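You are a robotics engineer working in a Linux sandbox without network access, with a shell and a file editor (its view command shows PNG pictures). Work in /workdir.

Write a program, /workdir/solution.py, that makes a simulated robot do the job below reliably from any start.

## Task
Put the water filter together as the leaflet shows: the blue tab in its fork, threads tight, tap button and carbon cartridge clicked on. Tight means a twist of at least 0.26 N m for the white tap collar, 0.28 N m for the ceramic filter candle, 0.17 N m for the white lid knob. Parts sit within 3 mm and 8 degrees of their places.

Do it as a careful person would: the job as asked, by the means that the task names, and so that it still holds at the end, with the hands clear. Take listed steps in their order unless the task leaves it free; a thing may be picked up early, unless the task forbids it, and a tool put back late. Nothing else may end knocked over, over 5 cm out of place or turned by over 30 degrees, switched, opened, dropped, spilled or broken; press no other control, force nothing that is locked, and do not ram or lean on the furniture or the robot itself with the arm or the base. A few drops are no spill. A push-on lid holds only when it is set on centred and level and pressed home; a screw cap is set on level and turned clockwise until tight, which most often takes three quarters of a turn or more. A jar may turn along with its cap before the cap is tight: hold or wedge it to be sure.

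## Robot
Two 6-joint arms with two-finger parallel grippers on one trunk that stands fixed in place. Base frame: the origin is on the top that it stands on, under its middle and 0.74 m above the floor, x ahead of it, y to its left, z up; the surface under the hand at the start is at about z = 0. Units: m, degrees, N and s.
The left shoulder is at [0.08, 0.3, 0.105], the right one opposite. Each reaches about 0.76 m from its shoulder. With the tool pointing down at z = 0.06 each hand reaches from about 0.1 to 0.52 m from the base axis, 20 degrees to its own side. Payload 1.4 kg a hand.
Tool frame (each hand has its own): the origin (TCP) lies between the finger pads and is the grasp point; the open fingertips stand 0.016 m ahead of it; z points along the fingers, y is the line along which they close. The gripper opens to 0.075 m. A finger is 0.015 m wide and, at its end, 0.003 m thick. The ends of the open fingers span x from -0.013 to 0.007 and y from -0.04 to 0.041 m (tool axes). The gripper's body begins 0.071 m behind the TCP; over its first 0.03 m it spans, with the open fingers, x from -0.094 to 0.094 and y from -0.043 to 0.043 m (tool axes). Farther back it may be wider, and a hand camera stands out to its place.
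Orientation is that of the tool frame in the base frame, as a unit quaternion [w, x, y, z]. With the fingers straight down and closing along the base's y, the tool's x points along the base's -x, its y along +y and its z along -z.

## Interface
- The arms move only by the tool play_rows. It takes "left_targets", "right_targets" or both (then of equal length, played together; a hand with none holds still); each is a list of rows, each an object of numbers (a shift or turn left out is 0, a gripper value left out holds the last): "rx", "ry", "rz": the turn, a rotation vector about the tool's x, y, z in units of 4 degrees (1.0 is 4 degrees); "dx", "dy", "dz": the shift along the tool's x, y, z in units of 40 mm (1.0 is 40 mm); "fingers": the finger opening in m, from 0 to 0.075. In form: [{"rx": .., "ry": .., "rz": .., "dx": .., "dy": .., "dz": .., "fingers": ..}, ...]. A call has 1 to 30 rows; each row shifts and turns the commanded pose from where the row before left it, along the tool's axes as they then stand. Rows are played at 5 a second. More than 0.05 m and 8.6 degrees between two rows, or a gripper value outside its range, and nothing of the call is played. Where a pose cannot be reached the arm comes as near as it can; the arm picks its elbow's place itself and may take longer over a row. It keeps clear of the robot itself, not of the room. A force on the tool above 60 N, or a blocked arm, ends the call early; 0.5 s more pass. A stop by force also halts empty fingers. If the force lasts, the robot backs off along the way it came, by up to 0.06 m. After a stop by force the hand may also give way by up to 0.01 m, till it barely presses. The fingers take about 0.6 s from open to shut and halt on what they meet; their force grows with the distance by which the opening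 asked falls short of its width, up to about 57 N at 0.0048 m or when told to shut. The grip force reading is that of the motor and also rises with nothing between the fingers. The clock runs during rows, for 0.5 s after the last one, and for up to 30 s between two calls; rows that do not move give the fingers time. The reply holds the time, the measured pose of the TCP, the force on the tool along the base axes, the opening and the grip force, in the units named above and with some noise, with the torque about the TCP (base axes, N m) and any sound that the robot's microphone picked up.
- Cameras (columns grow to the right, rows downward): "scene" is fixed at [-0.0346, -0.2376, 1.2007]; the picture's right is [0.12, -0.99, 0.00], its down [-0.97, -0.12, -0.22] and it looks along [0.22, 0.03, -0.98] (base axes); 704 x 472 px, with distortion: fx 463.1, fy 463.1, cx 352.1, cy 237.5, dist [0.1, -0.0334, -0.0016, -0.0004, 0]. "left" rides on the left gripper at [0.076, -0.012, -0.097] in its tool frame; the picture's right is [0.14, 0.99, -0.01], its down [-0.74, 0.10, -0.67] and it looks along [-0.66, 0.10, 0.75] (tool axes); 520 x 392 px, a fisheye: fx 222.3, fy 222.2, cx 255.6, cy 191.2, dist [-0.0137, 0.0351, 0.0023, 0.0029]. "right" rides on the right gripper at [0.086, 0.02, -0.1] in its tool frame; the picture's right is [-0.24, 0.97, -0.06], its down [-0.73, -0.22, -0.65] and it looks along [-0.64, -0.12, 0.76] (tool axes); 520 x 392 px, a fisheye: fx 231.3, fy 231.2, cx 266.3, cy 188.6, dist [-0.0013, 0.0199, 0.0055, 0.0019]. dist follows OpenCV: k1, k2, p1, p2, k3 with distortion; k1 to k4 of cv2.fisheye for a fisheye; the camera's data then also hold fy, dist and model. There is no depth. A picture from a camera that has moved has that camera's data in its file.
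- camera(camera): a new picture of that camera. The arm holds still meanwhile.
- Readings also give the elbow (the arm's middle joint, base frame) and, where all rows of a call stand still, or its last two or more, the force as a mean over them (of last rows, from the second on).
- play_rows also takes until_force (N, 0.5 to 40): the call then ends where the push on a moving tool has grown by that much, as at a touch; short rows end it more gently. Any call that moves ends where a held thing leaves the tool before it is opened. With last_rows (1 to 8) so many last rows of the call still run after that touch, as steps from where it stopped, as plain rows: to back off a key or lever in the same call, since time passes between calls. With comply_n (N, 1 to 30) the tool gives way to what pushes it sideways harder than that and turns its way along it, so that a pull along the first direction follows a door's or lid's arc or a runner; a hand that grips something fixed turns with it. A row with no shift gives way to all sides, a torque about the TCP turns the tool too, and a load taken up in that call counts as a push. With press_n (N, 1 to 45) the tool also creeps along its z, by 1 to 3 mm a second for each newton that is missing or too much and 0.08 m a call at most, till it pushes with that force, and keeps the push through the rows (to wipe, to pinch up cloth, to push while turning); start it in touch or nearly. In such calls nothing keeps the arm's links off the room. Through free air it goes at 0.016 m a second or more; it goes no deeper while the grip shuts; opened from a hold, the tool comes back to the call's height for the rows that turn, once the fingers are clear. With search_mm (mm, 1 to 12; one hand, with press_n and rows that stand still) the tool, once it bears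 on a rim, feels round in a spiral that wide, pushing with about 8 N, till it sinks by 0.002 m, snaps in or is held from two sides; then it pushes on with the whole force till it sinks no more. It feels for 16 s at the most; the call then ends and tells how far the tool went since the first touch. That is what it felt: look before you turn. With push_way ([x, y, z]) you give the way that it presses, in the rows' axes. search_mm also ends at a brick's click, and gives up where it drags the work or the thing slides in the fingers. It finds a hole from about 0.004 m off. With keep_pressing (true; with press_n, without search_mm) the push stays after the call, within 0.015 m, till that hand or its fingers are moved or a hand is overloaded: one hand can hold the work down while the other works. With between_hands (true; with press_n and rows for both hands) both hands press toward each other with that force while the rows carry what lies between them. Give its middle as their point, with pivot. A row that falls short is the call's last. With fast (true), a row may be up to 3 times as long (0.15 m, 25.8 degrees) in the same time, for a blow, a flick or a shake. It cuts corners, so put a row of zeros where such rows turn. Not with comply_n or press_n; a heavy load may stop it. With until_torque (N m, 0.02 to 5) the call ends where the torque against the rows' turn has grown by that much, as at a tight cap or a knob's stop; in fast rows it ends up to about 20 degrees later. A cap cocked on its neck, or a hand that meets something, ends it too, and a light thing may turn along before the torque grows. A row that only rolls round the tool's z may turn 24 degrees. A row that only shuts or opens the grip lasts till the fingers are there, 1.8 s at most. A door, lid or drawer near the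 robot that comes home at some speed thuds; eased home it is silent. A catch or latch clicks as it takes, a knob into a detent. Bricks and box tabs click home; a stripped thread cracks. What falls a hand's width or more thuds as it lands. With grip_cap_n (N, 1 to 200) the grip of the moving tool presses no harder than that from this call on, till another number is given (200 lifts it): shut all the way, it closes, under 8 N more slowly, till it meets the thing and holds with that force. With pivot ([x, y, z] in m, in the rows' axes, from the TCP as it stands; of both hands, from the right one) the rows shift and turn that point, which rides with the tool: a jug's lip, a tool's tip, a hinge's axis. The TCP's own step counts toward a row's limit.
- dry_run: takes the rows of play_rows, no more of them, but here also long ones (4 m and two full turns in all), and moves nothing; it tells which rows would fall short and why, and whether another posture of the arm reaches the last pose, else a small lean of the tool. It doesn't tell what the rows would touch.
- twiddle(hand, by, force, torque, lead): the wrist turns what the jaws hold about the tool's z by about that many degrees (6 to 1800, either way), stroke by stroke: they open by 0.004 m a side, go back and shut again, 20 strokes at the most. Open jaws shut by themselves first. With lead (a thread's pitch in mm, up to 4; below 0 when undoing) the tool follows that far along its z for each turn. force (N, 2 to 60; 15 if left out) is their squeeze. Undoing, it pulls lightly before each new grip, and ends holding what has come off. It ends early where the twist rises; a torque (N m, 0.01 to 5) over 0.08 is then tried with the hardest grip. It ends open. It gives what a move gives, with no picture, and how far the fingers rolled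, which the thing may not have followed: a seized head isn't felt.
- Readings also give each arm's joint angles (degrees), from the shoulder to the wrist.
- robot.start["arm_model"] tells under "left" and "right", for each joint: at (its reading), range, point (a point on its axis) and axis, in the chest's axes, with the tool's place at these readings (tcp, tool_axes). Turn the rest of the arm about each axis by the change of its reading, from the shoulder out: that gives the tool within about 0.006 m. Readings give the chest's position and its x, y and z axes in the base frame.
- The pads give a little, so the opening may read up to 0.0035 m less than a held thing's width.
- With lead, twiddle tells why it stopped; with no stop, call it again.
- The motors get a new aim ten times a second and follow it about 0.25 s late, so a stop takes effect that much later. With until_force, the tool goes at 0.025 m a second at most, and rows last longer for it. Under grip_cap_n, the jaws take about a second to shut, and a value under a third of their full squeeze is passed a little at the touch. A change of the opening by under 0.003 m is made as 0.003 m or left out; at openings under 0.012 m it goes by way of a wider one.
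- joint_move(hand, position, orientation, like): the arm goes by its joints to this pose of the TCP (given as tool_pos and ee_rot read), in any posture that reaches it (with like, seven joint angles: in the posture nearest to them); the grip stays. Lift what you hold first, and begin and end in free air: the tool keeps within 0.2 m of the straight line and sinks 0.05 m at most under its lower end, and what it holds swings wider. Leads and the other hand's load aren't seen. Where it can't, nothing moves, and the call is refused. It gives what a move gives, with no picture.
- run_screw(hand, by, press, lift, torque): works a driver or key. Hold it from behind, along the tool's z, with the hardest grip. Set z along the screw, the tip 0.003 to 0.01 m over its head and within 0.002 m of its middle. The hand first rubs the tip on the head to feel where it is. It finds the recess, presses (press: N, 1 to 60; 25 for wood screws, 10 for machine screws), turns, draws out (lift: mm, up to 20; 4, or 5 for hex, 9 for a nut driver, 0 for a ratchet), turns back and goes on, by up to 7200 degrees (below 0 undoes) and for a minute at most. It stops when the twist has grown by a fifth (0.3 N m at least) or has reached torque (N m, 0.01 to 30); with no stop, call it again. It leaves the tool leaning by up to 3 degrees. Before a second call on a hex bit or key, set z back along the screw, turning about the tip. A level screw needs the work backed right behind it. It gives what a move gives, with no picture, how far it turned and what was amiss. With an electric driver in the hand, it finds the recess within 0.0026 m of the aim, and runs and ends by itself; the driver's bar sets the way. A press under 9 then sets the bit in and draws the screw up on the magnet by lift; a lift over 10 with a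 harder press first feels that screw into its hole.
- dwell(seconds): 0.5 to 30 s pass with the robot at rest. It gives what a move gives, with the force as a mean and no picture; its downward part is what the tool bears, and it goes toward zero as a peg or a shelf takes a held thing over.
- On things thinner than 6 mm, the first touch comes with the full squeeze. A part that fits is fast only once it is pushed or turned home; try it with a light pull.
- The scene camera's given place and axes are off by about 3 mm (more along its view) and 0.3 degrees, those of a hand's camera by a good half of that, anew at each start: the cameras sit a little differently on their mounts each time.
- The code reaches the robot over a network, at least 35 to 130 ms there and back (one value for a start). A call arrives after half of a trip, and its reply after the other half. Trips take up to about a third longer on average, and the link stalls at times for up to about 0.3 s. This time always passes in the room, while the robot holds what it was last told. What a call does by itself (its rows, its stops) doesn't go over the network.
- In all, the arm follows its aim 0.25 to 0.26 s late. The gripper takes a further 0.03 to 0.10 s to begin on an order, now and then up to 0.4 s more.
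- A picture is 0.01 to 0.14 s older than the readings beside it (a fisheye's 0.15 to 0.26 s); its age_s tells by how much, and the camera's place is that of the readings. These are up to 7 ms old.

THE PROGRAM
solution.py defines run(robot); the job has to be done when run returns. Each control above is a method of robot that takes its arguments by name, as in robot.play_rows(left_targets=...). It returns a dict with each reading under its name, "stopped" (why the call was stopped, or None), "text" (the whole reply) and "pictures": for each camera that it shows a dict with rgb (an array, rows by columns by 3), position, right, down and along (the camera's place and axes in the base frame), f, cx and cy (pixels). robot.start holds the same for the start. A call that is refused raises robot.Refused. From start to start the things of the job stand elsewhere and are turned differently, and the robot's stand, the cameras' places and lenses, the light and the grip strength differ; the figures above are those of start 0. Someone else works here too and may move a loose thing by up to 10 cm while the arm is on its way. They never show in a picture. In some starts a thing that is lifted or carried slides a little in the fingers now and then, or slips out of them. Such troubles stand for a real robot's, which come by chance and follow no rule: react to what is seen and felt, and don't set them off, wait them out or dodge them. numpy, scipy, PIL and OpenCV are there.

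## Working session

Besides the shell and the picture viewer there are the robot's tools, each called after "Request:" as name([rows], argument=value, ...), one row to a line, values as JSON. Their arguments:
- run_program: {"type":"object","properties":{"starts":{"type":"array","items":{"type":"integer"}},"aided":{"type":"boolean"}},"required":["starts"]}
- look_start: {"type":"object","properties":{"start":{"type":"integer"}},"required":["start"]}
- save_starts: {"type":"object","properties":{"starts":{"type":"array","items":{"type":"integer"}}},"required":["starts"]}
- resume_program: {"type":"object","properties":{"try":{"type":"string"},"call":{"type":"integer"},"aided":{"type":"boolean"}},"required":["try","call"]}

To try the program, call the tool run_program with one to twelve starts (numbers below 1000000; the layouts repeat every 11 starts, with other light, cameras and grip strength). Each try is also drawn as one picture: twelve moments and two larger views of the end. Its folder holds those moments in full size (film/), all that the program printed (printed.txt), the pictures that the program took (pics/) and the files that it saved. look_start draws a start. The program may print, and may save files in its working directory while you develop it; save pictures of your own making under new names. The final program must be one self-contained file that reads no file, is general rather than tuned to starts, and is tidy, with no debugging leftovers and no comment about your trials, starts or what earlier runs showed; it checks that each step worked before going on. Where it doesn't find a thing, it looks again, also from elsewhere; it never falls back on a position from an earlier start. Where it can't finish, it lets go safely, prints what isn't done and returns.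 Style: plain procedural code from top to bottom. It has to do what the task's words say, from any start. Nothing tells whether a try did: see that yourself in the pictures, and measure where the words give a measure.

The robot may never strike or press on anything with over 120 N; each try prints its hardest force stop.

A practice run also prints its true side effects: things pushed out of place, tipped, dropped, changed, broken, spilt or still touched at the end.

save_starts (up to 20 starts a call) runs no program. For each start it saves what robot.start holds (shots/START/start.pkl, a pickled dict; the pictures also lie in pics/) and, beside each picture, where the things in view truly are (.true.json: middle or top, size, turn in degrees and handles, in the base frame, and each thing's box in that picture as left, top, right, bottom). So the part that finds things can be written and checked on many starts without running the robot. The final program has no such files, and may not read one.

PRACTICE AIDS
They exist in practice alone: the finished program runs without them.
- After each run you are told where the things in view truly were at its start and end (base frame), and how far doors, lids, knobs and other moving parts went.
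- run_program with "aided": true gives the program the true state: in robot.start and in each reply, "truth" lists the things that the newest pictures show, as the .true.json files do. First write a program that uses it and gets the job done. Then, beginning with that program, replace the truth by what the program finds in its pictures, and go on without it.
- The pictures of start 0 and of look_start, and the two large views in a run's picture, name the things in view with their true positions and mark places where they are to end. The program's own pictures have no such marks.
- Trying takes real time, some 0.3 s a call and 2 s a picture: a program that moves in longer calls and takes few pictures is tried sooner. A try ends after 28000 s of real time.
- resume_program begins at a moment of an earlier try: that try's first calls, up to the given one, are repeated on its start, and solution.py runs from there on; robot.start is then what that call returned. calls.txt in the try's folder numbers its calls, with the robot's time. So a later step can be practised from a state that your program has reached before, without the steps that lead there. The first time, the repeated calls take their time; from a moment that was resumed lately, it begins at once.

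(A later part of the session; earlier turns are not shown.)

```bash
cd /workdir && cat src/h_scene.py src/i_search.py src/z_run.py
```

```text
# ---------------------------------------------------------------- finding the things on the table

# Colours against the table's: brightness, red against blue, green, and roughness; and how far each may be off.
PLAIN = np.array([(-0.05, -0.01, 0.0, 0), (0.3, 0.08, 0.04, 9)])
WHITE = np.array([(0.2, 0.03, 0.0, 0), (0.22, 0.07, 0.04, 9)])
GREY = np.array([(-0.53, -0.07, 0.0, 0), (0.28, 0.09, 0.04, 9)])
MOTTLED = np.array([(-0.65, -0.04, 0.0, 0.42), (0.7, 0.1, 0.04, 0.12)])
BLACK = np.array([(-1.25, -0.12, 0.0, 0), (0.3, 0.12, 0.05, 9)])
HOLE = np.array([(-1.6, -0.2, 0.0, 0), (0.55, 0.3, 0.12, 9)])
BLUE = np.array([(-0.47, -0.96, -0.06, 0), (0.35, 0.25, 0.12, 9)])
MESH = np.array([(-0.42, -0.44, -0.03, 0), (0.4, 0.2, 0.06, 9)])
GLASS = np.array([(-0.15, -0.15, 0.01, 0), (0.25, 0.12, 0.05, 9)])
RED = np.array([(-0.55, 0.42, -0.12, 0), (0.3, 0.22, 0.07, 9)])
CLAY = np.array([(0.12, 0.27, 0.02, 0), (0.25, 0.1, 0.04, 9)])
# For each kind: how many there are, the least agreement of its edges and of its colours, its circles
# (radius, height) that show from above, and circles of colour. The kinds that are hardest to mistake come first.
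MARKS = {
    "lid": (1, 0.4, 0.45, [(86.8, 10)], [(35, 18, BLUE), (72, 14, BLUE)]),
    "deck": (1, 0.35, 0.6, [(79.9, 18.4), (87, 10)], [(25, 18.4, WHITE), (65, 18.4, WHITE)]),
    "base": (1, 0.42, 0.5, [(84.1, 44.9), (32, 51.3), (83.8, 120.3)], [(82, 85, GLASS)]),
    "tank": (1, 0.42, 0.5, [(83.4, 116.4), (83.4, 0)], [(82, 58, GLASS)]),
    "sleeve": (3, 0.5, 0.65, [(22.9, 69), (20.2, 69)], [(7, 69, HOLE), (21.5, 69, MESH)]),
    "washer": (3, 0.6, 0.65, [(16.8, 3), (5.9, 3)], [(11.5, 4.5, BLACK), (1, 2, GREY), (24, 0, PLAIN)]),
    "seal": (1, 0.45, 0.65, [(14.9, 3), (10.8, 3)], [(12.8, 4.6, RED), (22, 0, PLAIN)]),
    "button": (1, 0.65, 0.65, [(13.4, 14.6)], [(2, 18, BLUE), (8, 17, BLUE), (28, 0, PLAIN)]),
    "candle": (3, 0.3, 0.55, [], [(4, 37, CLAY), (14, 28, CLAY), (58, 0, PLAIN)]),
    "collar": (1, 0.65, 0.65, [(15.8, 20.3), (5.2, 20.3)], [(11, 20.3, WHITE), (1, 20.3, HOLE)]),
    "mineral": (1, 0.55, 0.65, [(27.3, 30.6), (12.4, 38)], [(20, 30.6, WHITE), (5, 39.3, WHITE)]),
    "knob": (1, 0.6, 0.65, [(17.3, 24.8)], [(2, 28.5, WHITE), (7, 28, WHITE), (12, 27, WHITE), (34, 0, PLAIN)]),
    "carbon": (1, 0.22, 0.6, [(26.8, 28.4)], [(8, 29.6, MOTTLED), (20, 29.6, MOTTLED), (40, 20, PLAIN)]),
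    "spindle": (1, 0.2, 0.65, [(9.3, 38)], [(0, 14, GREY), (0, 26, GREY), (5, 38, GREY), (0, 52, GREY), (19, 30, PLAIN)]),
}


def silhouette(view, shape, margin=2):
    """The pixels that the shape covers."""
    mask = np.zeros_like(view.valid)
    for body in shape:
        points = apply(inv(view.pose) @ body["pose"], body["points"])
        if points[:, 2].min() > 5:
            cv2.fillConvexPoly(mask, cv2.convexHull(to_pixels(view, points).clip(-999, 1999).astype(np.int32)), 1)
    return ndimage.binary_dilation(mask, iterations=margin)


def cover(view, shape):
    """Leaves out what the shape hides."""
    view.valid[silhouette(view, [body for body in shape if not body["clear"]])] = 0
    view.field *= view.valid[..., None]


def from_above(view, image, height=0):
    """The image laid on the table's map, as if all in it were at this height."""
    height = 4 * round(height / 4)
    if height not in view.levels:
        view.levels[height] = to_pixels(view, apply(inv(view.pose), MAP + (height + cell.errors[TABLE]) * UP))
    return sample(image, view.levels[height])


def overview(view):
    """Readies a view for searching: leaves out the robot and takes the colours against the table's."""
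    view.levels = {}
    cover(view, arm_shape(cell.arms[0]) + arm_shape(cell.arms[1]) + STAND)
    view.unhidden = view.valid.copy()
    worktop = (from_above(view, view.valid) > 0) & (np.abs(MAP[..., :2] - (320, 0)) < (300, 650)).all(-1)
    columns, rows = view.levels[0][worktop][::7].T.astype(int)
    v, u = (np.indices(view.valid.shape).T - (rows.mean(), columns.mean())).T.clip(-0.55 * view.f, 0.55 * view.f) / view.f
    terms, shades = np.stack([u * 0 + 1, u, v, u * u, u * v, v * v], -1), np.log(view.rgb + 0.02)
    factors = np.r_[[np.median(shades[rows, columns], 0)], np.zeros((5, 3))]
    for within in (0.3, 0.2, 0.15, 0.1):
        plain = np.abs(shades[rows, columns] - terms[rows, columns] @ factors - within / 4).max(1) < within
        some = terms[rows[plain], columns[plain]]
        factors = np.linalg.solve(some.T @ some + np.diag([1e-6, 1, 1, 3, 3, 3]), some.T @ shades[rows[plain], columns[plain]])
    rgb = view.rgb / np.exp(terms @ factors)
    grey = rgb.mean(2) + 0.15
    bright = np.log(grey - 0.05) - 0.08
    rough = np.sqrt(np.abs(ndimage.gaussian_filter(bright ** 2, 2.5) - ndimage.gaussian_filter(bright, 2.5) ** 2))
    view.tone = np.float32(np.stack([bright, (rgb[..., 0] - rgb[..., 2]) / grey, (rgb[..., 1] - rgb.mean(2)) / grey, rough], -1))
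    sharp = gradients(np.float32(rgb))[0] > 0.07 ** 2
    view.busy = sharp | (np.abs(ndimage.gaussian_filter(view.tone[..., :3], (1, 1, 0)) - (-0.3, -0.03, 0)) > (0.5, 0.15, 0.07)).any(-1)
    return view


def like(tones, valid, colour):
    """How well the tones agree with the colour, from 0 to 1."""
    return np.float32(np.where(valid, np.exp(-0.25 * (((tones - colour[0]) / colour[1]) ** 2).sum(-1)), 0.4))


def ring_means(image, radius):
    """The image's mean on a circle round each place of the map; of an edge field, what runs along the circle."""
    count = int(radius / PITCH) + 3
    offsets = PITCH * (np.arange(-count, count + 1)[:, None] * 1j + np.arange(-count, count + 1))
    ring = np.exp(-0.5 * ((np.abs(offsets) - radius) / 1.2) ** 2)
    if image.ndim == 2:
        return cv2.filter2D(image, -1, ring / ring.sum())
    kernel = ring / ring.sum() * np.exp(2j * np.angle(offsets))
    return cv2.filter2D(image[..., 0], -1, kernel.real) + cv2.filter2D(image[..., 1], -1, kernel.imag)


def likeness(view, kind, size):
    """For each place of the map, how much it looks like a thing of this kind."""
    rings, colours = MARKS[kind][3:]
    edges = [ring_means(edge_field(from_above(view, view.image, z), from_above(view, view.valid, z), view.noise), r * size)
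             for r, z in rings]
    shades = [ring_means(from_above(view, like(view.tone, view.valid, colour), z), r * size) for r, z, colour in colours]
    return 1.5 * np.abs(np.prod(shades, 0)) ** (1 / len(shades)) + sum(edges) / max(len(edges), 1)


def colour_match(view, kind, pose):
    """How well the colours agree with a thing of this kind at the pose, or at each of a stack."""
    marks = [(circle(radius, height, 12), colour) for radius, height, colour in MARKS[kind][4]]
    if kind == "candle":
        marks = [(np.array([(-10, y, z) for y in across for z in along]), colour) for across, along, colour
                 in (((-11, 0, 11), (20, 32, 44, 56, 68), CLAY), ((-7, 7), (7, 84), WHITE))]
    if kind == "deck":
        marks.append((circle(5, 12, 4) + (99, 0, 0), BLUE))
    spots = [(to_pixels(view, apply(inv(view.pose) @ pose, points)), colour) for points, colour in marks]
    shades = [like(sample(view.tone, at), sample(view.valid, at), colour).mean(-1) for at, colour in spots]
    return np.prod(shades, 0) ** (1 / len(shades))


def candidates(view, kind):
    """The places that look most like a thing of this kind: each the agreement of edges and colours, and the pose."""
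    shape, alike, found = SHAPES[kind], likeness(view, kind, cell.size), []
    best = alike.max()
    while len(found) < 5 and alike.max() > best - 0.6:
        place = MAP[np.unravel_index(alike.argmax(), alike.shape)]
        alike[norm(MAP - place) < 1.3 * shape[0]["high"][0] + 12] = -9
        poses = resting(kind, place + cell.errors[TABLE] * UP, np.arange(0.0, 360.0, 5.0), 90 * (kind == "candle"))
        spread = np.eye(6)[:, (0, 1, 5)] * (2.5, 2.5, 3)
        if kind == "candle":
            poses = np.concatenate([shift(x, y) @ poses[:36] for x in range(-18, 19, 4) for y in range(-18, 19, 4)])
            pose = poses[colour_match(view, kind, poses).argmax()]
            poses, spread = (pose, turned_round(kind, pose) @ shift(z=5)), np.eye(6)[:, (1, 2, 3)] * (3, 4, 5)
        elif kind == "deck":
            poses = poses[[colour_match(view, kind, poses).argmax()]]
        elif kind == "base":
            poses = poses[np.argsort([agreement(view, visible_edges(view, shape[2:], pose, []), pose) for pose in poses])[-3:]]
        else:
            poses, spread = poses[:1], spread[:, :2]
        fitted = max((fit(view, shape, pose, spread, []) for pose in poses), key=lambda fitted: fitted.score)
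        found.append((fitted.score, colour_match(view, kind, fitted.pose), fitted.pose))
    return found


def size_seen(views):
    """The size of the parts against their shapes, from the large round ones."""
    sizes = np.arange(0.82, 1.13, 0.02)
    merits = [sum(likeness(view, kind, size).max() for kind in ("lid", "tank") for view in views) for size in sizes]
    return np.average(sizes, weights=np.exp(15 / len(views) * (np.array(merits) - max(merits))))


def footprint(thing):
    return place_of(thing.kind, thing.pose)[:2], thing.shape[0]["high"][0] * size_of(thing.pose)


def apart(kind, pose):
    """Whether a thing of this kind has room at the pose, beside, on or in the known ones."""
    place, radius = place_of(kind, pose), SHAPES[kind][0]["high"][0] * cell.size
    inside = apply(pose, circle(0.7 * radius, SHAPES[kind][0]["high"][2] / 2, 12))
    if cell.fitted and (distances(placed(cell.built, cell.base.pose), inside) < -1).mean() > 0.5:
        return False
    return all(norm(place[:2] - footprint(it)[0]) > 0.8 * (radius + footprint(it)[1])
               or radius < 60 < footprint(it)[1] and (it.kind == "tank" or place[2] > cell.errors[TABLE] + 6) for it in standing())


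def find_thing(views, kind):
    """The likeliest further thing of this kind that shows in the views, or None."""
    found = sorted((each for view in views for each in candidates(view, kind)), key=lambda each: -each[0] - each[1])
    for score, colour, pose in found:
        place = place_of(kind, pose)
        new = all(norm(place[:2] - footprint(it)[0]) > 12 for it in cell.mistaken if it.kind == kind)
        if score > MARKS[kind][1] and colour > MARKS[kind][2] and new and apart(kind, pose) and distances(cell.clutter[1:], place) > 0:
            return new_thing(kind, pose)


def missing(kind):
    return MARKS[kind][0] - cell.fitted.count(kind) - sum(it.kind == kind for it in cell.things)


def find_things(views):
    """Adds the missing things that show in the views, and maps what else stands on the table."""
    cell.size, cell.clutter = cell.size or size_seen(views[-1:]), []
    for thing in standing():
        cover(views[-1], placed(thing.shape, thing.pose))
    for kinds in (list(MARKS)[:4], list(MARKS)[4:]):
        for kind in kinds:
            while missing(kind) > 0 and (thing := find_thing(views, kind)):
                cell.things.append(thing)
                for view in views:
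                    cover(view, placed(thing.shape, thing.pose))
        map_clutter(views)


def map_clutter(views):
    """Maps what is not bare table in any view that shows it: low things, and large bright ones that stand tall."""
    def morphed(area, operation, width):
        disc = cv2.getStructuringElement(cv2.MORPH_ELLIPSE, (int(width / PITCH) | 1,) * 2)
        return cv2.morphologyEx(np.uint8(area), operation, disc) > 0

    known = sum((placed(thing.shape, thing.pose) for thing in standing()), [])
    seen, bare, bright = (np.zeros(MAP.shape[:2], bool) for _ in range(3))
    for view in views:
        shows = from_above(view, view.valid * ~silhouette(view, known, 4)) > 0
        busy = shows & (from_above(view, np.uint8(view.busy)) > 0)
        bright |= busy & (from_above(view, view.tone)[..., 0] > 0)
        seen, bare = seen | shows, bare | shows & ~morphed(busy, cv2.MORPH_CLOSE, 18)
    low = morphed(morphed(seen & ~bare, cv2.MORPH_OPEN, 16), cv2.MORPH_ERODE, 6)
    tall = morphed(bright & ~bare & (MAP[..., 0] > 450), cv2.MORPH_CLOSE, 60)
    tall &= morphed(morphed(tall, cv2.MORPH_OPEN, 110), cv2.MORPH_DILATE, 50)
    cell.clutter = [heap(low, 45), heap(tall, 290, 0.2)]
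    cell.bare = ~low & ~tall & (from_above(views[0], np.ones_like(views[0].valid)) > 0)


def scene_view():
    picture = cell.robot.camera(camera="scene")["pictures"]["scene"]
    return overview(prepare(picture))


def still_there(view, thing):
    """Whether the thing shows where it was, or cannot be seen there."""
    if (view.valid[silhouette(view, placed(thing.shape, thing.pose))] == 0).mean() > 0.3:
        return True
    found = fit(view, thing.shape, thing.pose, np.r_[thing.pose[:2, :3].T, np.zeros((3, 2))] * 3, [])
    edges, colours = MARKS[thing.kind][1:3]
    return found.score > 0.85 * edges and colour_match(view, thing.kind, found.pose) > 0.9 * colours


def survey(kinds, views=()):
    """Looks over the table with the arms swung aside, drops the things that are gone and finds the missing ones.
    While one of these kinds is missing it looks again, with the arms elsewhere. Gives the views."""
    views = list(views)
    for heading, out, height in ((105, 270, 250), (135, 400, 260), (35, 270, 250)):
        for arm in cell.arms:
            if heading > 105:
                travel(arm, arm.foot @ spin("z", heading * arm.side) @ tool_at((270, 0, 250), 0, 40))
            travel(arm, arm.foot @ spin("z", heading * arm.side) @ tool_at((out, 0, height), 0, 40))
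        views.append(scene_view())
        if heading == 105:
            cell.first_tone = views[-1].tone if cell.first_tone is None else cell.first_tone
            kept = [arm.load for arm in cell.arms] + [find_base(views[-1])] if cell.base else []
            cell.things = [it for it in cell.things if any(it is each for each in kept) or still_there(views[-1], it)]
        find_things(views)
        if not any(missing(kind) for kind in kinds):
            break
    cell.base = next((thing for thing in cell.things if thing.kind == "base"), None)
    loosen(BASE, [8, 8, 2])
    return views


def find_base(view):
    """Finds the filter again if it has been moved, and leaves it out of the view. Gives it, unless it is still bare."""
    base = cell.base
    if cell.fitted or cell.loose:
        near, far = (fit(view, base.shape, base.pose, np.eye(6)[:, (0, 1, 5)] * spread, []) for spread in ((7, 7, 1), (45, 45, 8)))
        base.pose = far.pose if far.score > near.score + 0.08 else base.pose
        cover(view, placed(base.shape, base.pose))
        return base


# ---------------------------------------------------------------- searching for a part that has gone astray

def grounded(places):
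    """The places at the height where a thing would come to rest: on the table or on a wide part."""
    heights = np.full(places.shape[:-1], cell.errors[TABLE])
    for body in sum((placed(thing.shape, thing.pose) for thing in standing()), []):
        if "corners" in body and body["high"][0] > 60 and not body["clear"]:
            size, top = size_of(body["pose"]), body["corners"][:body["corners"][:, 0].argmax() + 1]
            radii = norm(places[..., :2] - body["pose"][:2, 3]) / size
            level = body["pose"][2, 3] + size * np.interp(np.maximum(radii, 35), top[:, 0], top[:, 1])
            heights = np.where(radii < 82, np.maximum(heights, level), heights)
    return places * (1, 1, 0) + heights[..., None] * UP


def likely_places(view):
    """The places that the scene view does not show bare; first those that have changed, or lie near the last part seen."""
    places = grounded(MAP[::2, ::2].reshape(-1, 3))
    pixels = to_pixels(view, apply(inv(view.pose), places + 6 * UP)).reshape(-1, len(MAP[0, ::2]), 2)
    small = sum((placed(thing.shape, thing.pose) for thing in standing() if thing.shape[0]["high"][0] < 60), [])
    change = norm(view.tone[..., :3] - cell.first_tone[..., :3]) * view.unhidden * ndimage.binary_dilation(view.busy)
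    change = ndimage.gaussian_filter(np.float32(change * ~silhouette(view, small + placed(cell.base.shape, cell.base.pose))), 2.5)
    doubtful = sample(np.float32((view.busy | (view.valid == 0)) & ~silhouette(view, small)), pixels).ravel() > 0
    doubtful &= (distances(STAND + cell.clutter[1:], places + 6 * UP) > 5) & (places[:, 0] > 0)
    merit = np.where(doubtful, 2500 * np.clip(sample(change, pixels).ravel(), 0.05, 0.2) - norm(places - cell.last_seen), -np.inf)
    found = []
    while merit.max() > -np.inf and len(found) < 70:
        found.append(places[merit.argmax()])
        merit[norm(places - found[-1]) < 40] = -np.inf
    return np.array(found)


def look_at(place):
    """A view of the place from the hand that gets a good one, or None."""
    tools = np.concatenate([tool_at(place, TURNS[::2], tilt) @ shift(z=-back) for tilt in (-20, 0, 20, 40) for back in (70, 130, 220)])
    around, found = obstacles(), []
    for arm in cell.arms:
        cameras = (tools @ arm.mount)[:, :3, 3]
        merit = merits(arm, tools, (0,), 75, around) - 0.04 * norm((cameras - place) * (2, 2, 1)) - 100 * bool(arm.load)
        merit -= 8 * sum(hidden(around, cameras, place + corner, 999) for corner in circle(12, 10, 3))
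        found.append((merit.max(), arm, tools[merit.argmax()]))
    merit, arm, tool = max(found, key=lambda each: each[0])
    if merit > -10:
        park(other(arm))
        travel(arm, tool, 75)
        return snap(arm)


def examine(view, thing, place, doubt):
    """The best fit of the thing near the place, whichever way it rests there; or None."""
    screen, fits = screen_for(view, thing), []
    for angle in LEANS.get(thing.kind, (0,)):
        for turn in range(0, 360, 30 if angle % 180 else 360):
            pose = resting(thing.kind, place, turn, angle)
            slopes = slopes_of(lambda v: offset_of(inv(pose) @ resting(thing.kind, place + (*v[:2], 0), turn + v[2], angle)), np.zeros(3))
            found = fit(view, thing.shape, pose, slopes * (doubt, doubt, 9 if angle % 180 else 0.01), screen)
            fits += [found] if coloured(view, thing.kind, found.pose, screen) else []
    return max(fits, key=lambda found: found.score, default=None)


def search(kind, places):
    """Looks at these places with the hands' cameras, till a part of this kind shows at one of them."""
    thing = new_thing(kind, np.eye(4))
    for _ in range(12):
        if not len(places):
            return
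        view, near = look_at(places[0]), norm(places - places[0]) < 75
        for place in places[near] if view else ():
            found = examine(view, thing, place, 13)
            if found and found.score > GOOD - 0.08 and apart(kind, found.pose):
                place = grounded(place_of(kind, found.pose))
                found = (nearer := look_at(place)) and examine(nearer, thing, place, 5)
                if found and found.score > GOOD:
                    return cell.things.append(new_thing(kind, found.pose))
        places = places[~near]


# ---------------------------------------------------------------- the job

ATTEMPTS = 8
STEPS = [(kind, stud) for kind in PARTS if kind in MARKS for stud in range(MARKS[kind][0])]


def begin(robot):
    set_up(robot)
    first = overview(prepare(robot.start["pictures"]["scene"]))
    cell.clutter = [box((-100, 900), (-1200, 1200), (-10, 130)), box((600, 900), (-1200, 1200), (0, 400))]
    for arm in cell.arms:
        rise(arm, 50)
    survey(MARKS, [first])
    if not cell.base:
        raise Trouble("the filter's base is not to be seen")
    cell.studs = sorted(STUDS, key=lambda stud: -sum(norm(apply(cell.base.pose, (*stud, 0)) - arm.foot[:3, 3]) for arm in cell.arms))


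def put_aside(arm):
    """Sets the load down on the bare table."""
    thing = arm.load
    turns = np.zeros(1) if lies(thing.pose) or thing.kind == "deck" else TURNS
    for pose in free_places(thing):
        merit = merits(arm, pose @ spin("z", turns) @ inv(thing.hold), (0, HOVER), arm.opening + 13, obstacles())
        if merit.max() > 8:
            return set_down(arm, pose, turns[merit.argmax()])
    raise Trouble(f"there is no room to set the {thing.kind} down")


def lift_hands():
    """Opens the hands that hold nothing, and lifts both clear."""
    for arm in cell.arms:
        if not holds(arm):
            set_fingers(arm, arm.opening + 13, 3)
        rise(arm, min(130 if arm.load else 60, max(340 - true_tool(arm)[2, 3], 30)))


def find_again(kinds):
    """Looks over the table, and searches for a part of each of these kinds if one is missing."""
    views = survey(["base"] + kinds)
    for kind in kinds:
        if cell.base and missing(kind):
            search(kind, likely_places(views[0]))
            cell.mistaken = []


def recover(kind):
    """After a mishap: lifts the hands clear, finds what has gone astray and sets down what a hand still holds."""
    lift_hands()
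    find_again([kind] * (not cell.loose))
    for arm in cell.arms:
        if arm.load:
            put_aside(arm)


def do_step(kind, stud):
    """Fits one part, with some more tries if anything goes wrong."""
    seat = seat_of(kind, stud)
    for attempt in range(ATTEMPTS):
        try:
            if attempt:
                recover(kind)
            if not cell.base:
                raise Lost("the filter's base is not to be seen")
            if cell.loose and inspect(kind, seat) is None:
                find_again([kind])
                cell.loose = cell.loose if missing(kind) else None
            show_on_filter(cell.loose and kind, seat)
            return fasten(kind, seat, None if cell.loose else place(kind, seat))
        except Trouble as trouble:
            print(f"{kind}: {trouble}")
    raise Trouble(f"the {kind} could not be fitted")


def finish():
    """Sets down what a hand still holds and takes both hands away."""
    lift_hands()
    for arm in cell.arms:
        if arm.load:
            put_aside(arm)
        park(arm)


def run(robot):
    try:
        begin(robot)
        for kind, stud in STEPS:
            do_step(kind, stud)
        print("The filter is put together.")
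    except Trouble as trouble:
        print(f"Stopped: {trouble}. Not done:", ", ".join(kind for kind, _ in STEPS[len(cell.fitted):]))
    try:
        finish()
    except Trouble as trouble:
        print(f"The hands stay where they are: {trouble}")
```

```bash
cd /workdir && cat src/a_geom.py src/b_bodies.py src/c_vision.py src/d_shapes.py
```

```text
"""Puts the water filter together in the leaflet's order. Lengths are in mm, angles in degrees."""
import re
from contextlib import suppress
from types import SimpleNamespace

import cv2
import numpy as np
from numpy.linalg import inv
from scipy import ndimage
from scipy.spatial import ConvexHull
from scipy.spatial.transform import Rotation
from scipy.special import expit

UP = np.array([0.0, 0.0, 1.0])
cell = SimpleNamespace()  # the robot, its arms, the things on the table and what is known of them


class Trouble(Exception):
    """A step did not work out."""


class Lost(Trouble):
    """A thing is not where it was last seen."""


# ---------------------------------------------------------------- poses
# A pose is a 4 x 4 matrix. A thing's pose also holds its size against the shapes given below.

def shift(x=0.0, y=0.0, z=0.0):
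    pose = np.eye(4)
    pose[:3, 3] = x, y, z
    return pose


def spin(axis, degrees):
    """The turn about the axis "x", "y" or "z"; a stack of them for an array of angles."""
    i, j = {"x": (1, 2), "y": (2, 0), "z": (0, 1)}[axis]
    pose = np.tile(np.eye(4), np.shape(degrees) + (1, 1))
    pose[..., i, i] = pose[..., j, j] = np.cos(np.radians(degrees))
    pose[..., j, i] = np.sin(np.radians(degrees))
    pose[..., i, j] = -pose[..., j, i]
    return pose


def nudge(offset):
    """The pose with this shift (first three values) and rotation vector (last three)."""
    pose = shift(*offset[:3])
    pose[:3, :3] = cv2.Rodrigues(np.radians(np.array(offset[3:6], float)))[0]
    return pose


def offset_of(pose):
    return np.r_[pose[:3, 3], Rotation.from_matrix(pose[:3, :3]).as_rotvec(degrees=True)]


def grow(factor):
    return np.diag([factor, factor, factor, 1.0])


def size_of(pose):
    return norm(pose[:3, 0])


def apply(pose, points):
    return np.asarray(points, float) @ np.swapaxes(pose[..., :3, :3], -1, -2) + (
        pose[:3, 3] if pose.ndim == 2 else pose[..., None, :3, 3])


def norm(vectors):
    return np.linalg.norm(vectors, axis=-1)


def wrap(degrees):
    return (degrees + 180.0) % 360.0 - 180.0


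def bearing(vector):
    return np.degrees(np.arctan2(vector[..., 1], vector[..., 0]))


def lean(pose):
    return np.degrees(np.arccos(np.clip(pose[2, 2] / size_of(pose), -1, 1)))


def lies(pose):
    return 45 < lean(pose) < 135


def slopes_of(function, values):
    """The derivatives of the function by each of the values, along the last axis."""
    here = function(values)
    return np.stack([function(values + 1e-3 * step) - here for step in np.eye(len(values))], -1) * 1e3


# ---------------------------------------------------------------- shapes: lists of bodies

FAR = 60.0  # distances to a shape are known up to this
PITCH = 2.0  # of the table's map
MAP = np.stack(np.meshgrid(np.arange(-80, 800, PITCH), np.arange(-860, 920, PITCH), 0.0, indexing="ij"), -1)[:, :, 0]


def circle(radius, height, count):
    angles = np.arange(count) * 2 * np.pi / count
    return np.stack([radius * np.cos(angles), radius * np.sin(angles), np.full(count, float(height))], 1)


def lathe(profile, x=0.0, y=0.0, clear=False):
    """A body of revolution. profile: its corners, clockwise from the top; each a radius, a height, and the
    weight of that edge where it shows as a crease and not as a contour."""
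    corners = np.array(profile, float)
    (radius, top), bottom = corners[:, :2].max(0), corners[:, 1].min()
    grid = np.zeros((int((top - bottom + 2 * FAR) * 5) + 2, int((radius + FAR) * 5) + 2), np.uint8)
    cv2.fillPoly(grid, [np.round((corners[:, :2] + (0, FAR - bottom)) * 5).astype(np.int32)], 1)
    outside, within = (cv2.distanceTransform(mask, cv2.DIST_L2, 5) for mask in (1 - grid, grid))
    return {"corners": corners, "grid": (outside - np.maximum(within - 1, 0)) / 5, "pose": shift(x, y), "clear": clear,
            "low": np.array([-radius, -radius, bottom]), "high": np.array([radius, radius, top]),
            "points": np.concatenate([circle(r, z, 20) for r, z, _ in corners])}


def post(x, y, radius, top, bottom=0.0):
    return lathe([(0, top, 0), (radius, top, 1), (radius, bottom, 1), (0, bottom, 0)], x, y)


def hull(corners, weight=1.0):
    """A convex body with these corners; its sharp edges count with this weight."""
    corners = np.array(corners, float)
    body = ConvexHull(corners)
    lines = [corners[np.delete(face, k)] for i, face in enumerate(body.simplices)
             for k, j in enumerate(body.neighbors[i])
             if j > i and weight and body.equations[i, :3] @ body.equations[j, :3] < 0.9]
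    return {"planes": np.unique(body.equations.round(5), axis=0), "lines": lines, "weight": weight, "points": corners,
            "pose": np.eye(4), "clear": False, "low": corners.min(0), "high": corners.max(0)}


def box(xs, ys, zs, weight=1.0):
    return hull([(x, y, z) for x in xs for y in ys for z in zs], weight)


def heap(area, height, slope=0.0):
    """A body of this height that covers an area of the table's map, and leans away from the robot by this slope."""
    pose = np.eye(4)
    pose[0, 2] = slope
    return {"map": cv2.distanceTransform(np.uint8(~area), cv2.DIST_L2, 5) * PITCH, "pose": pose, "clear": True,
            "low": MAP[0, 0] - 20 * UP, "high": MAP[-1, -1] + height * UP}


def placed(shape, pose):
    return [dict(body, pose=pose @ body["pose"]) for body in shape]


def distances(shape, points, most=FAR):
    """How far each point lies outside the shape, up to most."""
    flat = points.reshape(-1, 3)
    nearest = np.full(len(flat), most)
    for body in shape:
        size = size_of(body["pose"])
        middle = apply(body["pose"], (body["low"] + body["high"]) / 2)
        near = np.flatnonzero(np.abs(flat[:, 1] - middle[1]) < size * norm(body["high"] - body["low"]) / 2 + most)
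        local = apply(inv(body["pose"]), flat[near])
        within = np.all((local > body["low"] - most) & (local < body["high"] + most), -1)
        near, local = near[within], local[within]
        if "planes" in body:
            found = (local @ body["planes"][:, :3].T + body["planes"][:, 3]).max(1)
        elif "map" in body:
            cells = ((local[:, :2] - body["low"][:2]) / PITCH + 0.5).astype(int).clip(0, np.array(body["map"].shape) - 1)
            found = np.maximum(body["map"][cells[:, 0], cells[:, 1]], local[:, 2] - body["high"][2])
        else:
            column = np.minimum(np.hypot(local[:, 0], local[:, 1]), body["high"][0] + FAR) * 5 + 0.5
            found = body["grid"][((local[:, 2] - body["low"][2] + FAR) * 5 + 0.5).astype(int), column.astype(int)]
        found = np.maximum(found, 0.4 * found + 5) if body.get("guarded") else found  # the robot itself keeps off it
        nearest[near] = np.minimum(nearest[near], found * size)
    return nearest.reshape(points.shape[:-1])


def body_outline(body, eye, spacing):
    """Pieces of a body's edges and flanks as seen from eye: each its points, directions and weight."""
    lines = [(a, b, body["weight"]) for a, b in body.get("lines", [])]
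    corners = body.get("corners", np.zeros((0, 3)))
    facing = np.arctan2(eye[1], eye[0])
    for (r0, z0, _), (r, z, weight), (r2, z2, _) in zip(np.roll(corners, 1, 0), corners, np.roll(corners, -1, 0)):
        if r > 0:
            out = apply(spin("z", np.degrees(facing)), circle(1, 0, int(np.clip(2 * np.pi * r / spacing, 10, 120))))
            before, after = ((out @ eye - r) * fall + (eye[2] - z) * run for fall, run in ((z0 - z, r - r0), (z - z2, r2 - r)))
            weights = np.where(before * after < 0, 1.0, weight)
            yield (r * out + z * UP)[weights > 0], np.cross(UP, out)[weights > 0], weights[weights > 0]
        if z - z2 > 0.5 and max(r, r2) > 0:
            cosine = (r + (r2 - r) * (eye[2] - z) / (z2 - z)) / max(np.hypot(*eye[:2]), 1e-6)
            for a in (facing + np.arccos(cosine) * side for side in (1, -1) if abs(cosine) < 1):
                out = np.array([np.cos(a), np.sin(a), 0.0])
                lines.append((r * out + z * UP, r2 * out + z2 * UP, 1.0))
    for a, b, weight in lines:
        count = int(norm(b - a) / spacing + 0.3)
        yield (a + (np.arange(count)[:, None] + 0.5) / max(count, 1) * (b - a),
               np.tile((b - a) / norm(b - a), (count, 1)), weight)


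def outline(shape, eye, pitch):
    """Points on the shape's edges and flanks, pitch apart as seen from eye, with directions and weights."""
    points, ways, weights = [], [], []
    for body in shape:
        local = apply(inv(body["pose"]), eye)
        for piece, way, weight in body_outline(body, local, pitch * norm(local - (body["low"] + body["high"]) / 2)):
            points.append(apply(body["pose"], piece))
            ways.append(way @ body["pose"][:3, :3].T)
            weights.append(np.ones(len(piece)) * weight)
    return np.concatenate(points), np.concatenate(ways), np.concatenate(weights)


def hidden(screen, points, eye, length=330):
    """Which points the screen, a shape, hides from eye."""
    length = min(norm(points - eye).max(initial=0) - 25, length)
    steps = np.r_[0.7, 1.3, np.arange(2.0, 30.0, 1.4), np.arange(30.0, length, 3.0)]
    rays = (eye - points) / norm(eye - points)[:, None]
    along = points[:, None] + rays[:, None] * steps[:, None]
    return (distances([body for body in screen if not body["clear"]], along, 0.0) < -0.15).any(1)


# ---------------------------------------------------------------- pictures and edge fitting

def to_pixels(view, points):
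    """Pixels of points that are given in the camera's axes."""
    k = view.dist
    x, y, z = points[..., 0], points[..., 1], points[..., 2]
    if view.model == "fisheye":
        r = np.hypot(x, y) + 1e-12
        a = np.minimum(np.arctan2(r, z), 1.5)
        gain = a * (1 + a ** 2 * (k[0] + a ** 2 * (k[1] + a ** 2 * (k[2] + a ** 2 * k[3])))) / r
        u, v = x * gain, y * gain
    else:
        x, y = x / z, y / z
        r2 = np.minimum(x * x + y * y, 2.0)
        gain = 1 + r2 * (k[0] + r2 * (k[1] + r2 * k[4]))
        u = x * gain + 2 * k[2] * x * y + k[3] * (r2 + 2 * x * x)
        v = y * gain + k[2] * (r2 + 2 * y * y) + 2 * k[3] * x * y
    return np.stack([view.f * u + view.cx, view.fy * v + view.cy], -1)


def sample(image, pixels):
    flat = pixels.reshape(-1, pixels.shape[-2], 2).astype(np.float32)
    return cv2.remap(image, flat, None, cv2.INTER_LINEAR).reshape(pixels.shape[:-1] + image.shape[2:])


def camera_pose(picture):
    pose = shift(*np.array(picture["position"]) * 1000)
    axes = np.array([picture["right"], picture["down"], picture["along"]]).T
    pose[:3, :3] = Rotation.from_matrix(axes).as_matrix()
    return pose


def gradients(image):
    """The edges' power at each pixel, and that power as a vector at twice their angle."""
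    smooth = cv2.GaussianBlur(image, (0, 0), 1.0)
    gx, gy = (cv2.Sobel(smooth, -1, *order, scale=0.125) for order in ((1, 0), (0, 1)))
    return (gx * gx + gy * gy).sum(2), np.stack([(gx * gx - gy * gy).sum(2), 2 * (gx * gy).sum(2)], -1)


def edge_field(image, valid, noise):
    power, doubled = gradients(image)
    return (doubled * (valid / (power + (3 * noise) ** 2))[..., None]).astype(np.float32)


def prepare(picture):
    """A view: the picture with its camera's pose, its valid area and its edge directions."""
    view = SimpleNamespace(**{key: picture[key] for key in ("f", "fy", "cx", "cy", "dist", "model")})
    view.pose = camera_pose(picture)
    rgb = picture["rgb"].astype(np.float32)
    view.valid = np.ones(rgb.shape[:2], np.uint8)
    if view.model == "fisheye":
        v, u = np.indices(view.valid.shape)
        radius = np.hypot(u - view.cx, v - view.cy)
        lit = cv2.blur(rgb.max(2), (3, 3)) > 25
        view.valid = (radius < np.percentile(radius[lit], 99.9) - 5).astype(np.uint8)
    view.valid[:3] = view.valid[-3:] = view.valid[:, :3] = view.valid[:, -3:] = 0
    view.rgb = rgb / np.percentile(rgb[view.valid > 0], 85, axis=0).astype(np.float32)
    grey = view.rgb.mean(2, keepdims=True)
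    view.image = np.concatenate([grey, view.rgb - grey], 2)
    view.noise = max(float(np.sqrt(np.percentile(gradients(view.image)[0][view.valid > 0], 35))), 0.002)
    view.field = edge_field(view.image, view.valid, view.noise)
    return view


def visible_edges(view, shape, pose, screen):
    """The shape's edges that are hidden neither by itself nor by the screen."""
    points, ways, weights = outline(shape, apply(inv(pose), view.pose[:3, 3]), 3.5 / view.f)
    seen = ~hidden(placed(shape, pose) + screen, apply(pose, points), view.pose[:3, 3])
    return points[seen], ways[seen], weights[seen]


def project(view, pose, points, ways):
    """Pixels of these edge points and the edges' normals there."""
    frame = inv(view.pose) @ pose
    pixels = to_pixels(view, apply(frame, points))
    along = to_pixels(view, apply(frame, points + ways * 0.1)) - pixels
    along /= norm(along)[:, None] + 1e-12
    return pixels, np.stack([-along[:, 1], along[:, 0]], 1)


def edge_scores(field, pixels, normals, weights):
    """How well edges at these pixels (last axis but one) agree with the picture: 0 by chance, 1 at best."""
    doubled = np.stack([normals[:, 0] ** 2 - normals[:, 1] ** 2, 2 * normals[:, 0] * normals[:, 1]], 1)
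    found = sample(field, pixels).reshape(pixels.shape[:-2] + (-1,))
    return found @ (doubled * weights[:, None]).ravel() / (weights.sum() + 1e-9)


def agreement(view, edges, pose):
    """How well those of the edges that lie in the picture agree with it."""
    if not len(edges[0]):
        return 0.0
    pixels, normals = project(view, pose, *edges[:2])
    return float(edge_scores(view.field, pixels[None], normals, edges[2] * sample(view.valid, pixels[None])[0])[0])


def edge_offsets(view, pixels, normals, reach):
    """For each point, how far along its normal the picture's edge lies, and how clear that edge is."""
    across = np.arange(-reach - 1.5, reach + 1.51, 0.25)
    along = np.stack([normals[:, 1], -normals[:, 0]], 1)
    strip = sum(sample(view.image, (pixels + along * t)[:, None] + normals[:, None] * across[:, None])
                for t in (-1.5, -0.5, 0.5, 1.5)) / 4
    slope = norm(ndimage.gaussian_filter1d(strip, 2.4, axis=1, order=1, mode="nearest")) * 4
    clear = slope ** 2 / (slope ** 2 + (4 * view.noise) ** 2)
    peak = (slope >= np.roll(slope, 1, 1)) & (slope > np.roll(slope, -1, 1)) & (np.abs(across) <= reach)
    merit = peak * np.sqrt(slope) * clear * np.exp(-0.5 * (across / (0.6 * reach)) ** 2)
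    rows, best = np.arange(len(pixels)), np.clip(merit.argmax(1), 1, len(across) - 2)
    low, mid, high = slope[rows, best - 1], slope[rows, best], slope[rows, best + 1]
    offsets = across[best] + 0.125 * np.clip((high - low) / (2 * mid - low - high + 1e-12), -1, 1)
    return offsets, clear[rows, best] * peak[rows, best] * (sample(view.valid, pixels[None])[0] > 0)


def pixel_slopes(view, pose, spread, values, points):
    frame = inv(view.pose) @ pose
    return slopes_of(lambda v: to_pixels(view, apply(frame @ nudge(spread @ v), points)), values)


def refine(view, edges, pose, spread, values, reaches):
    """Draws the edges onto the picture's edges, starting from these values."""
    points, ways, weights = edges
    for reach in reaches:
        pixels, normals = project(view, pose @ nudge(spread @ values), points, ways)
        offsets, clear = edge_offsets(view, pixels, normals, reach)
        slopes = np.einsum("ni,nik->nk", normals, pixel_slopes(view, pose, spread, values, points))
        step = np.zeros(len(values))
        for width in (1.0, 0.5, 0.3, 0.3):
            trust = clear * weights / (1 + ((offsets - slopes @ step) / (width * reach)) ** 2) ** 2
            trust *= 3 / (1 + trust.sum() / 60)
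            information = slopes.T @ (slopes * trust[:, None]) + np.eye(len(values))
            step = np.linalg.solve(information, slopes.T @ (trust * offsets) - values)
        values = values + step
    found = pose @ nudge(spread @ values)
    return SimpleNamespace(pose=found, values=values, doubt=inv(information), score=agreement(view, edges, found))


def match(view, edges, pose, spread):
    """The best fit of the edges near pose. spread turns values of 0 +- 1 into offsets in the pose's axes."""
    points, ways, weights = edges
    count = spread.shape[1]
    pixels, normals = project(view, pose, points, ways)
    some = np.flatnonzero(sample(view.valid, pixels[None])[0] > 0) if len(points) else []
    if len(some) < 12:
        return SimpleNamespace(pose=pose, values=np.zeros(count), doubt=np.eye(count), score=0.0)
    some = some[::len(some) // 200 + 1]
    rng = np.random.default_rng(0)
    slopes = pixel_slopes(view, pose, spread, np.zeros(count), points[some]).reshape(-1, count)
    metric = np.linalg.cholesky(slopes.T @ slopes / len(some) + 1e-6 * np.eye(count))
    guesses = rng.normal(size=(int(np.clip(25 * (metric ** 2).sum(), 300, 8000)), count)) * 1.3
    for blur, keep in ((2.5, 60), (2.0, 40), (1.2, 25), (0.5, 5)):
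        moved = pixels[some] + (guesses @ slopes.T).reshape(len(guesses), -1, 2)
        field = cv2.GaussianBlur(view.field, (0, 0), blur)
        merit = edge_scores(field, moved, normals[some], weights[some]) - 0.003 * (guesses ** 2).sum(1)
        guesses, best = guesses[np.argsort(-merit)], []
        while len(guesses) and len(best) < keep:
            best.append(guesses[0])
            guesses = guesses[norm((guesses - guesses[0]) @ metric) > max(blur, 1.5)]
        scatter = np.linalg.cholesky(inv(2 * np.eye(count) + metric @ metric.T * (1.2 / blur) ** 2))
        guesses = np.concatenate([best, np.repeat(best, 40, 0) + rng.normal(size=(len(best) * 40, count)) @ scatter.T])
    fits = [refine(view, edges, pose, spread, values, (4, 3, 2.5, 2, 1.5)) for values in best]
    return max(fits, key=lambda found: found.score - 0.004 * found.values @ found.values)


def fit(view, shape, pose, spread, screen):
    """Fits the shape to the view; once more with fresh edges if it lay far from pose."""
    spread = np.diag(spread) if np.ndim(spread) == 1 else spread
    found = match(view, visible_edges(view, shape, pose, screen), pose, spread)
    edges = visible_edges(view, shape, found.pose, screen)
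    if found.score > 0.1 and len(edges[0]) > 12:
        found = refine(view, edges, pose, spread, found.values, (3, 2, 1.5, 1.5))
    return found


# ---------------------------------------------------------------- the parts and the gripper

TAP_Y = -124.1
STUDS = [(45.1 * np.cos(a), 45.1 * np.sin(a)) for a in np.radians([60, 180, 300])]
TAP = [lathe([(5.4, 88.5, 1), (10.4, 88.5, 1), (10.4, 71.8, 0.5), (14.8, 71.8, 1), (14.8, 38.1, 1), (4.5, 38.1, 0),
              (4.5, 22, 0.5), (0, 22, 0), (0, 50, 0), (5.4, 50, 0)], 0, TAP_Y)]
SHAPES = {
    "base": [lathe([(0, 44.5, 0), (28.1, 44.5, 0.5), (28.1, 51.1, 1), (32.4, 51.1, 0.5), (32.4, 44.5, 1), (84.5, 44.5, 0),
                    (88.5, 0, 1), (0, 0, 0)]),
             lathe([(82, 119.6, 0), (83.8, 119.6, 0), (83.8, 44.5, 0), (82, 44.5, 0)], clear=True),
             box((-9, 9), (-111, -83), (44, 62), 0), box((83.4, 103), (-16.4, 16.4), (102.3, 117.1)),
             box((89.6, 103), (11.8, 16.4), (117.1, 127)), box((89.6, 103), (-16.4, -11.8), (117.1, 127))] + TAP,
    "spindle": [lathe([(0, 60.2, 0), (3.6, 60.2, 1), (4.8, 58.6, 0.5), (4.8, 38, 0.5), (9.3, 38, 1), (9.3, 35.5, 0.5),
                       (4.8, 35.5, 0), (4.8, 1, 1), (0, 0, 0)])],
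    "seal": [lathe([(10.8, 4.6, 1), (14.9, 4.6, 1), (14.9, 0, 1), (10.8, 0, 1)])],
    "collar": [lathe([(5.2, 20.3, 1), (15.8, 20.3, 1), (15.8, 0, 1), (10.8, 0, 0), (10.8, 16, 0), (5.2, 16, 0)])],
    "button": [lathe([(0, 18, 0), (7, 17, 0), (13.4, 14.6, 1), (13.4, 0, 1), (5, 0, 1), (5, 9, 0), (0, 9, 0)])],
    "mineral": [lathe([(0, 39.3, 0), (11, 39.3, 0), (12.4, 38, 1), (12.4, 30.6, 0.5), (27.3, 30.6, 1), (27.3, 26.2, 1),
                       (27.3, 4.9, 1), (27.3, 0, 1), (0, 0, 0)])],
    "carbon": [lathe([(0, 29.6, 0), (24.5, 29.6, 0), (26.8, 28.4, 1), (26.8, 4.9, 1), (27.2, 0, 1), (0, 0, 0)])],
    "deck": [lathe([(0, 44.1, 0), (8.5, 44.1, 1), (8.5, 19.8, 1), (77.8, 19.8, 0), (79.9, 17.7, 0.7), (79.9, 12.6, 0.3),
                    (87, 12.4, 0.3), (87, 7.2, 1), (80, 7.2, 0), (80, 0, 0), (0, 0, 0)]),
             box((86, 110.8), (-10.3, 10.3), (8.2, 11.8))] + [post(x, y, 5, 38.1, 19.8) for x, y in STUDS],
    "washer": [lathe([(5.9, 4.5, 1), (16.8, 4.5, 1), (16.8, 0, 1), (5.9, 0, 1)])],
    "candle": [lathe([(0, 92.8, 0), (12.7, 92.8, 0), (14.2, 91.3, 1), (14.2, 78.2, 1), (18.8, 71.6, 0), (18.8, 15.7, 1),
                      (18.9, 0, 1), (5.3, 0, 1), (5.3, 14, 0), (0, 14, 0)])],
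    "sleeve": [lathe([(20.2, 69, 1), (22.9, 69, 1), (22.9, 62.3, 1), (22.9, 6, 1), (22.9, 0, 1), (20.2, 0, 0)])],
    "tank": [lathe([(81.7, 116, 0), (83.8, 116, 0), (83.8, 0, 0), (81.7, 0, 0)], clear=True)],
    "lid": [lathe([(0, 46.8, 0), (2, 46.8, 1), (3, 45.8, 0), (3, 35.3, 1), (11.4, 35.3, 1), (11.4, 20.5, 1),
                   (87, 12.2, 1), (87, 7, 1), (80, 7, 0), (80, 0, 0), (0, 0, 0)])],
    "knob": [lathe([(0, 28.7, 0), (12.8, 28.7, 0.3), (17, 25.4, 1), (17, 17.5, 0.5), (14.3, 15.3, 0.5), (11.5, 15.3, 0),
                    (11.5, 0, 1), (3.3, 0, 1), (3.3, 12, 0), (0, 12, 0)])],
}
# The angles by which a loose part may lean when at rest; the first is the usual one.
LEANS = {"spindle": (0, 82.6, 102), "candle": (90, 0), "sleeve": (0, 90), "knob": (0, 73, 90, 180),
         "collar": (0, 90, 180), "button": (0, 90, 180), "mineral": (0, 90), "carbon": (0, 90)}
FINGER_RIDGE = np.array([(-45.5, 1.7, -31.2), (-4.9, -0.5, 13.2), (6.5, 0.0, 15.4), (7.0, 2.2, 14.8),
                         (7.0, 7.15, -12.4), (7.0, 21.2, -46.0)])


def resting(kind, place, turn, angle):
    """The pose of a part that rests on the place, turned and leaning by these angles."""
    body = SHAPES[kind][0]
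    leaning = spin("y", angle) @ shift(z=-body["high"][2] / 2)
    return shift(*place) @ spin("z", turn) @ grow(cell.size) @ shift(z=-apply(leaning, body["points"])[:, 2].min()) @ leaning


def place_of(kind, pose):
    """The place on which a part with this pose rests."""
    body = SHAPES[kind][0]
    return np.r_[apply(pose, body["high"] * UP / 2)[:2], apply(pose, body["points"])[:, 2].min()]


def turned_round(kind, pose):
    place = place_of(kind, pose)
    return shift(*place) @ spin("z", 180) @ shift(*-place) @ pose


def gripper_shape(opening):
    tip = [(-7, 0.3, 16.5), (8, 0.3, 16.5), (-7, 3, 16.5), (8, 3, 16.5),
           (-31, 0.3, -12), (8, 0.3, -12), (-31, 8.5, -12), (8, 8.5, -12)]
    root = tip[4:] + [(-58, 0.5, -38), (-95, 1, -50), (-95, 25, -50), (8, 25, -50),
                      (-95, 1, -72), (8, 1, -72), (-95, 25, -72), (8, 25, -72)]
    fingers = [hull([(x, side * (y + opening / 2), z) for x, y, z in corners], 0)
               for side in (1, -1) for corners in (tip, root)]
    return fingers + [box((-96, 13), (-52, 52), (-97, -62), 0), box((-76, -12), (-33, 33), (-200, -97), 0)]


def gripper_balls(opening, camera):
    """Balls (x, y, z, radius) that outline the hand."""
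    balls = []
    for z in (15, 10, 4, -3, -11, -20, -29, -39, -50, -62):
        back, thick = np.interp(z, (-50, -39, 0, 15), (-94, -53, -18, -5)), np.interp(z, (-50, -12, 15), (25, 7, 3))
        for x in np.linspace(back, 7, int((7 - back) / (6 - z / 7)) + 2):
            balls += [(x, side * (opening / 2 + y), z, 0) for side in (1, -1) for y in (0, thick)[x not in (back, 7):]]
    balls += [(x, y, -80, 19) for x in (-79, -54, -29, -4) for y in (-35, -12, 12, 35)]
    balls += [(-44, 0, z, 33) for z in (-115, -140, -165)]
    return np.array(balls + [(x, camera[1], -105, 10) for x in (15, 35, 55)] + [(*camera + (7, 0, -8), 24)])


def finger_edges(opening):
    points, ways = [], []
    for side in (1, -1):
        ridge = (FINGER_RIDGE + (0, opening / 2, 0)) * (1, side, 1)
        for a, b in zip(ridge, ridge[1:]):
            count = int(norm(b - a) / 3 + 0.6)
            points += [a + (b - a) * (k + 0.5) / count for k in range(count)]
            ways += [(b - a) / norm(b - a)] * count
    return np.array(points), np.array(ways), np.ones(len(points))
```

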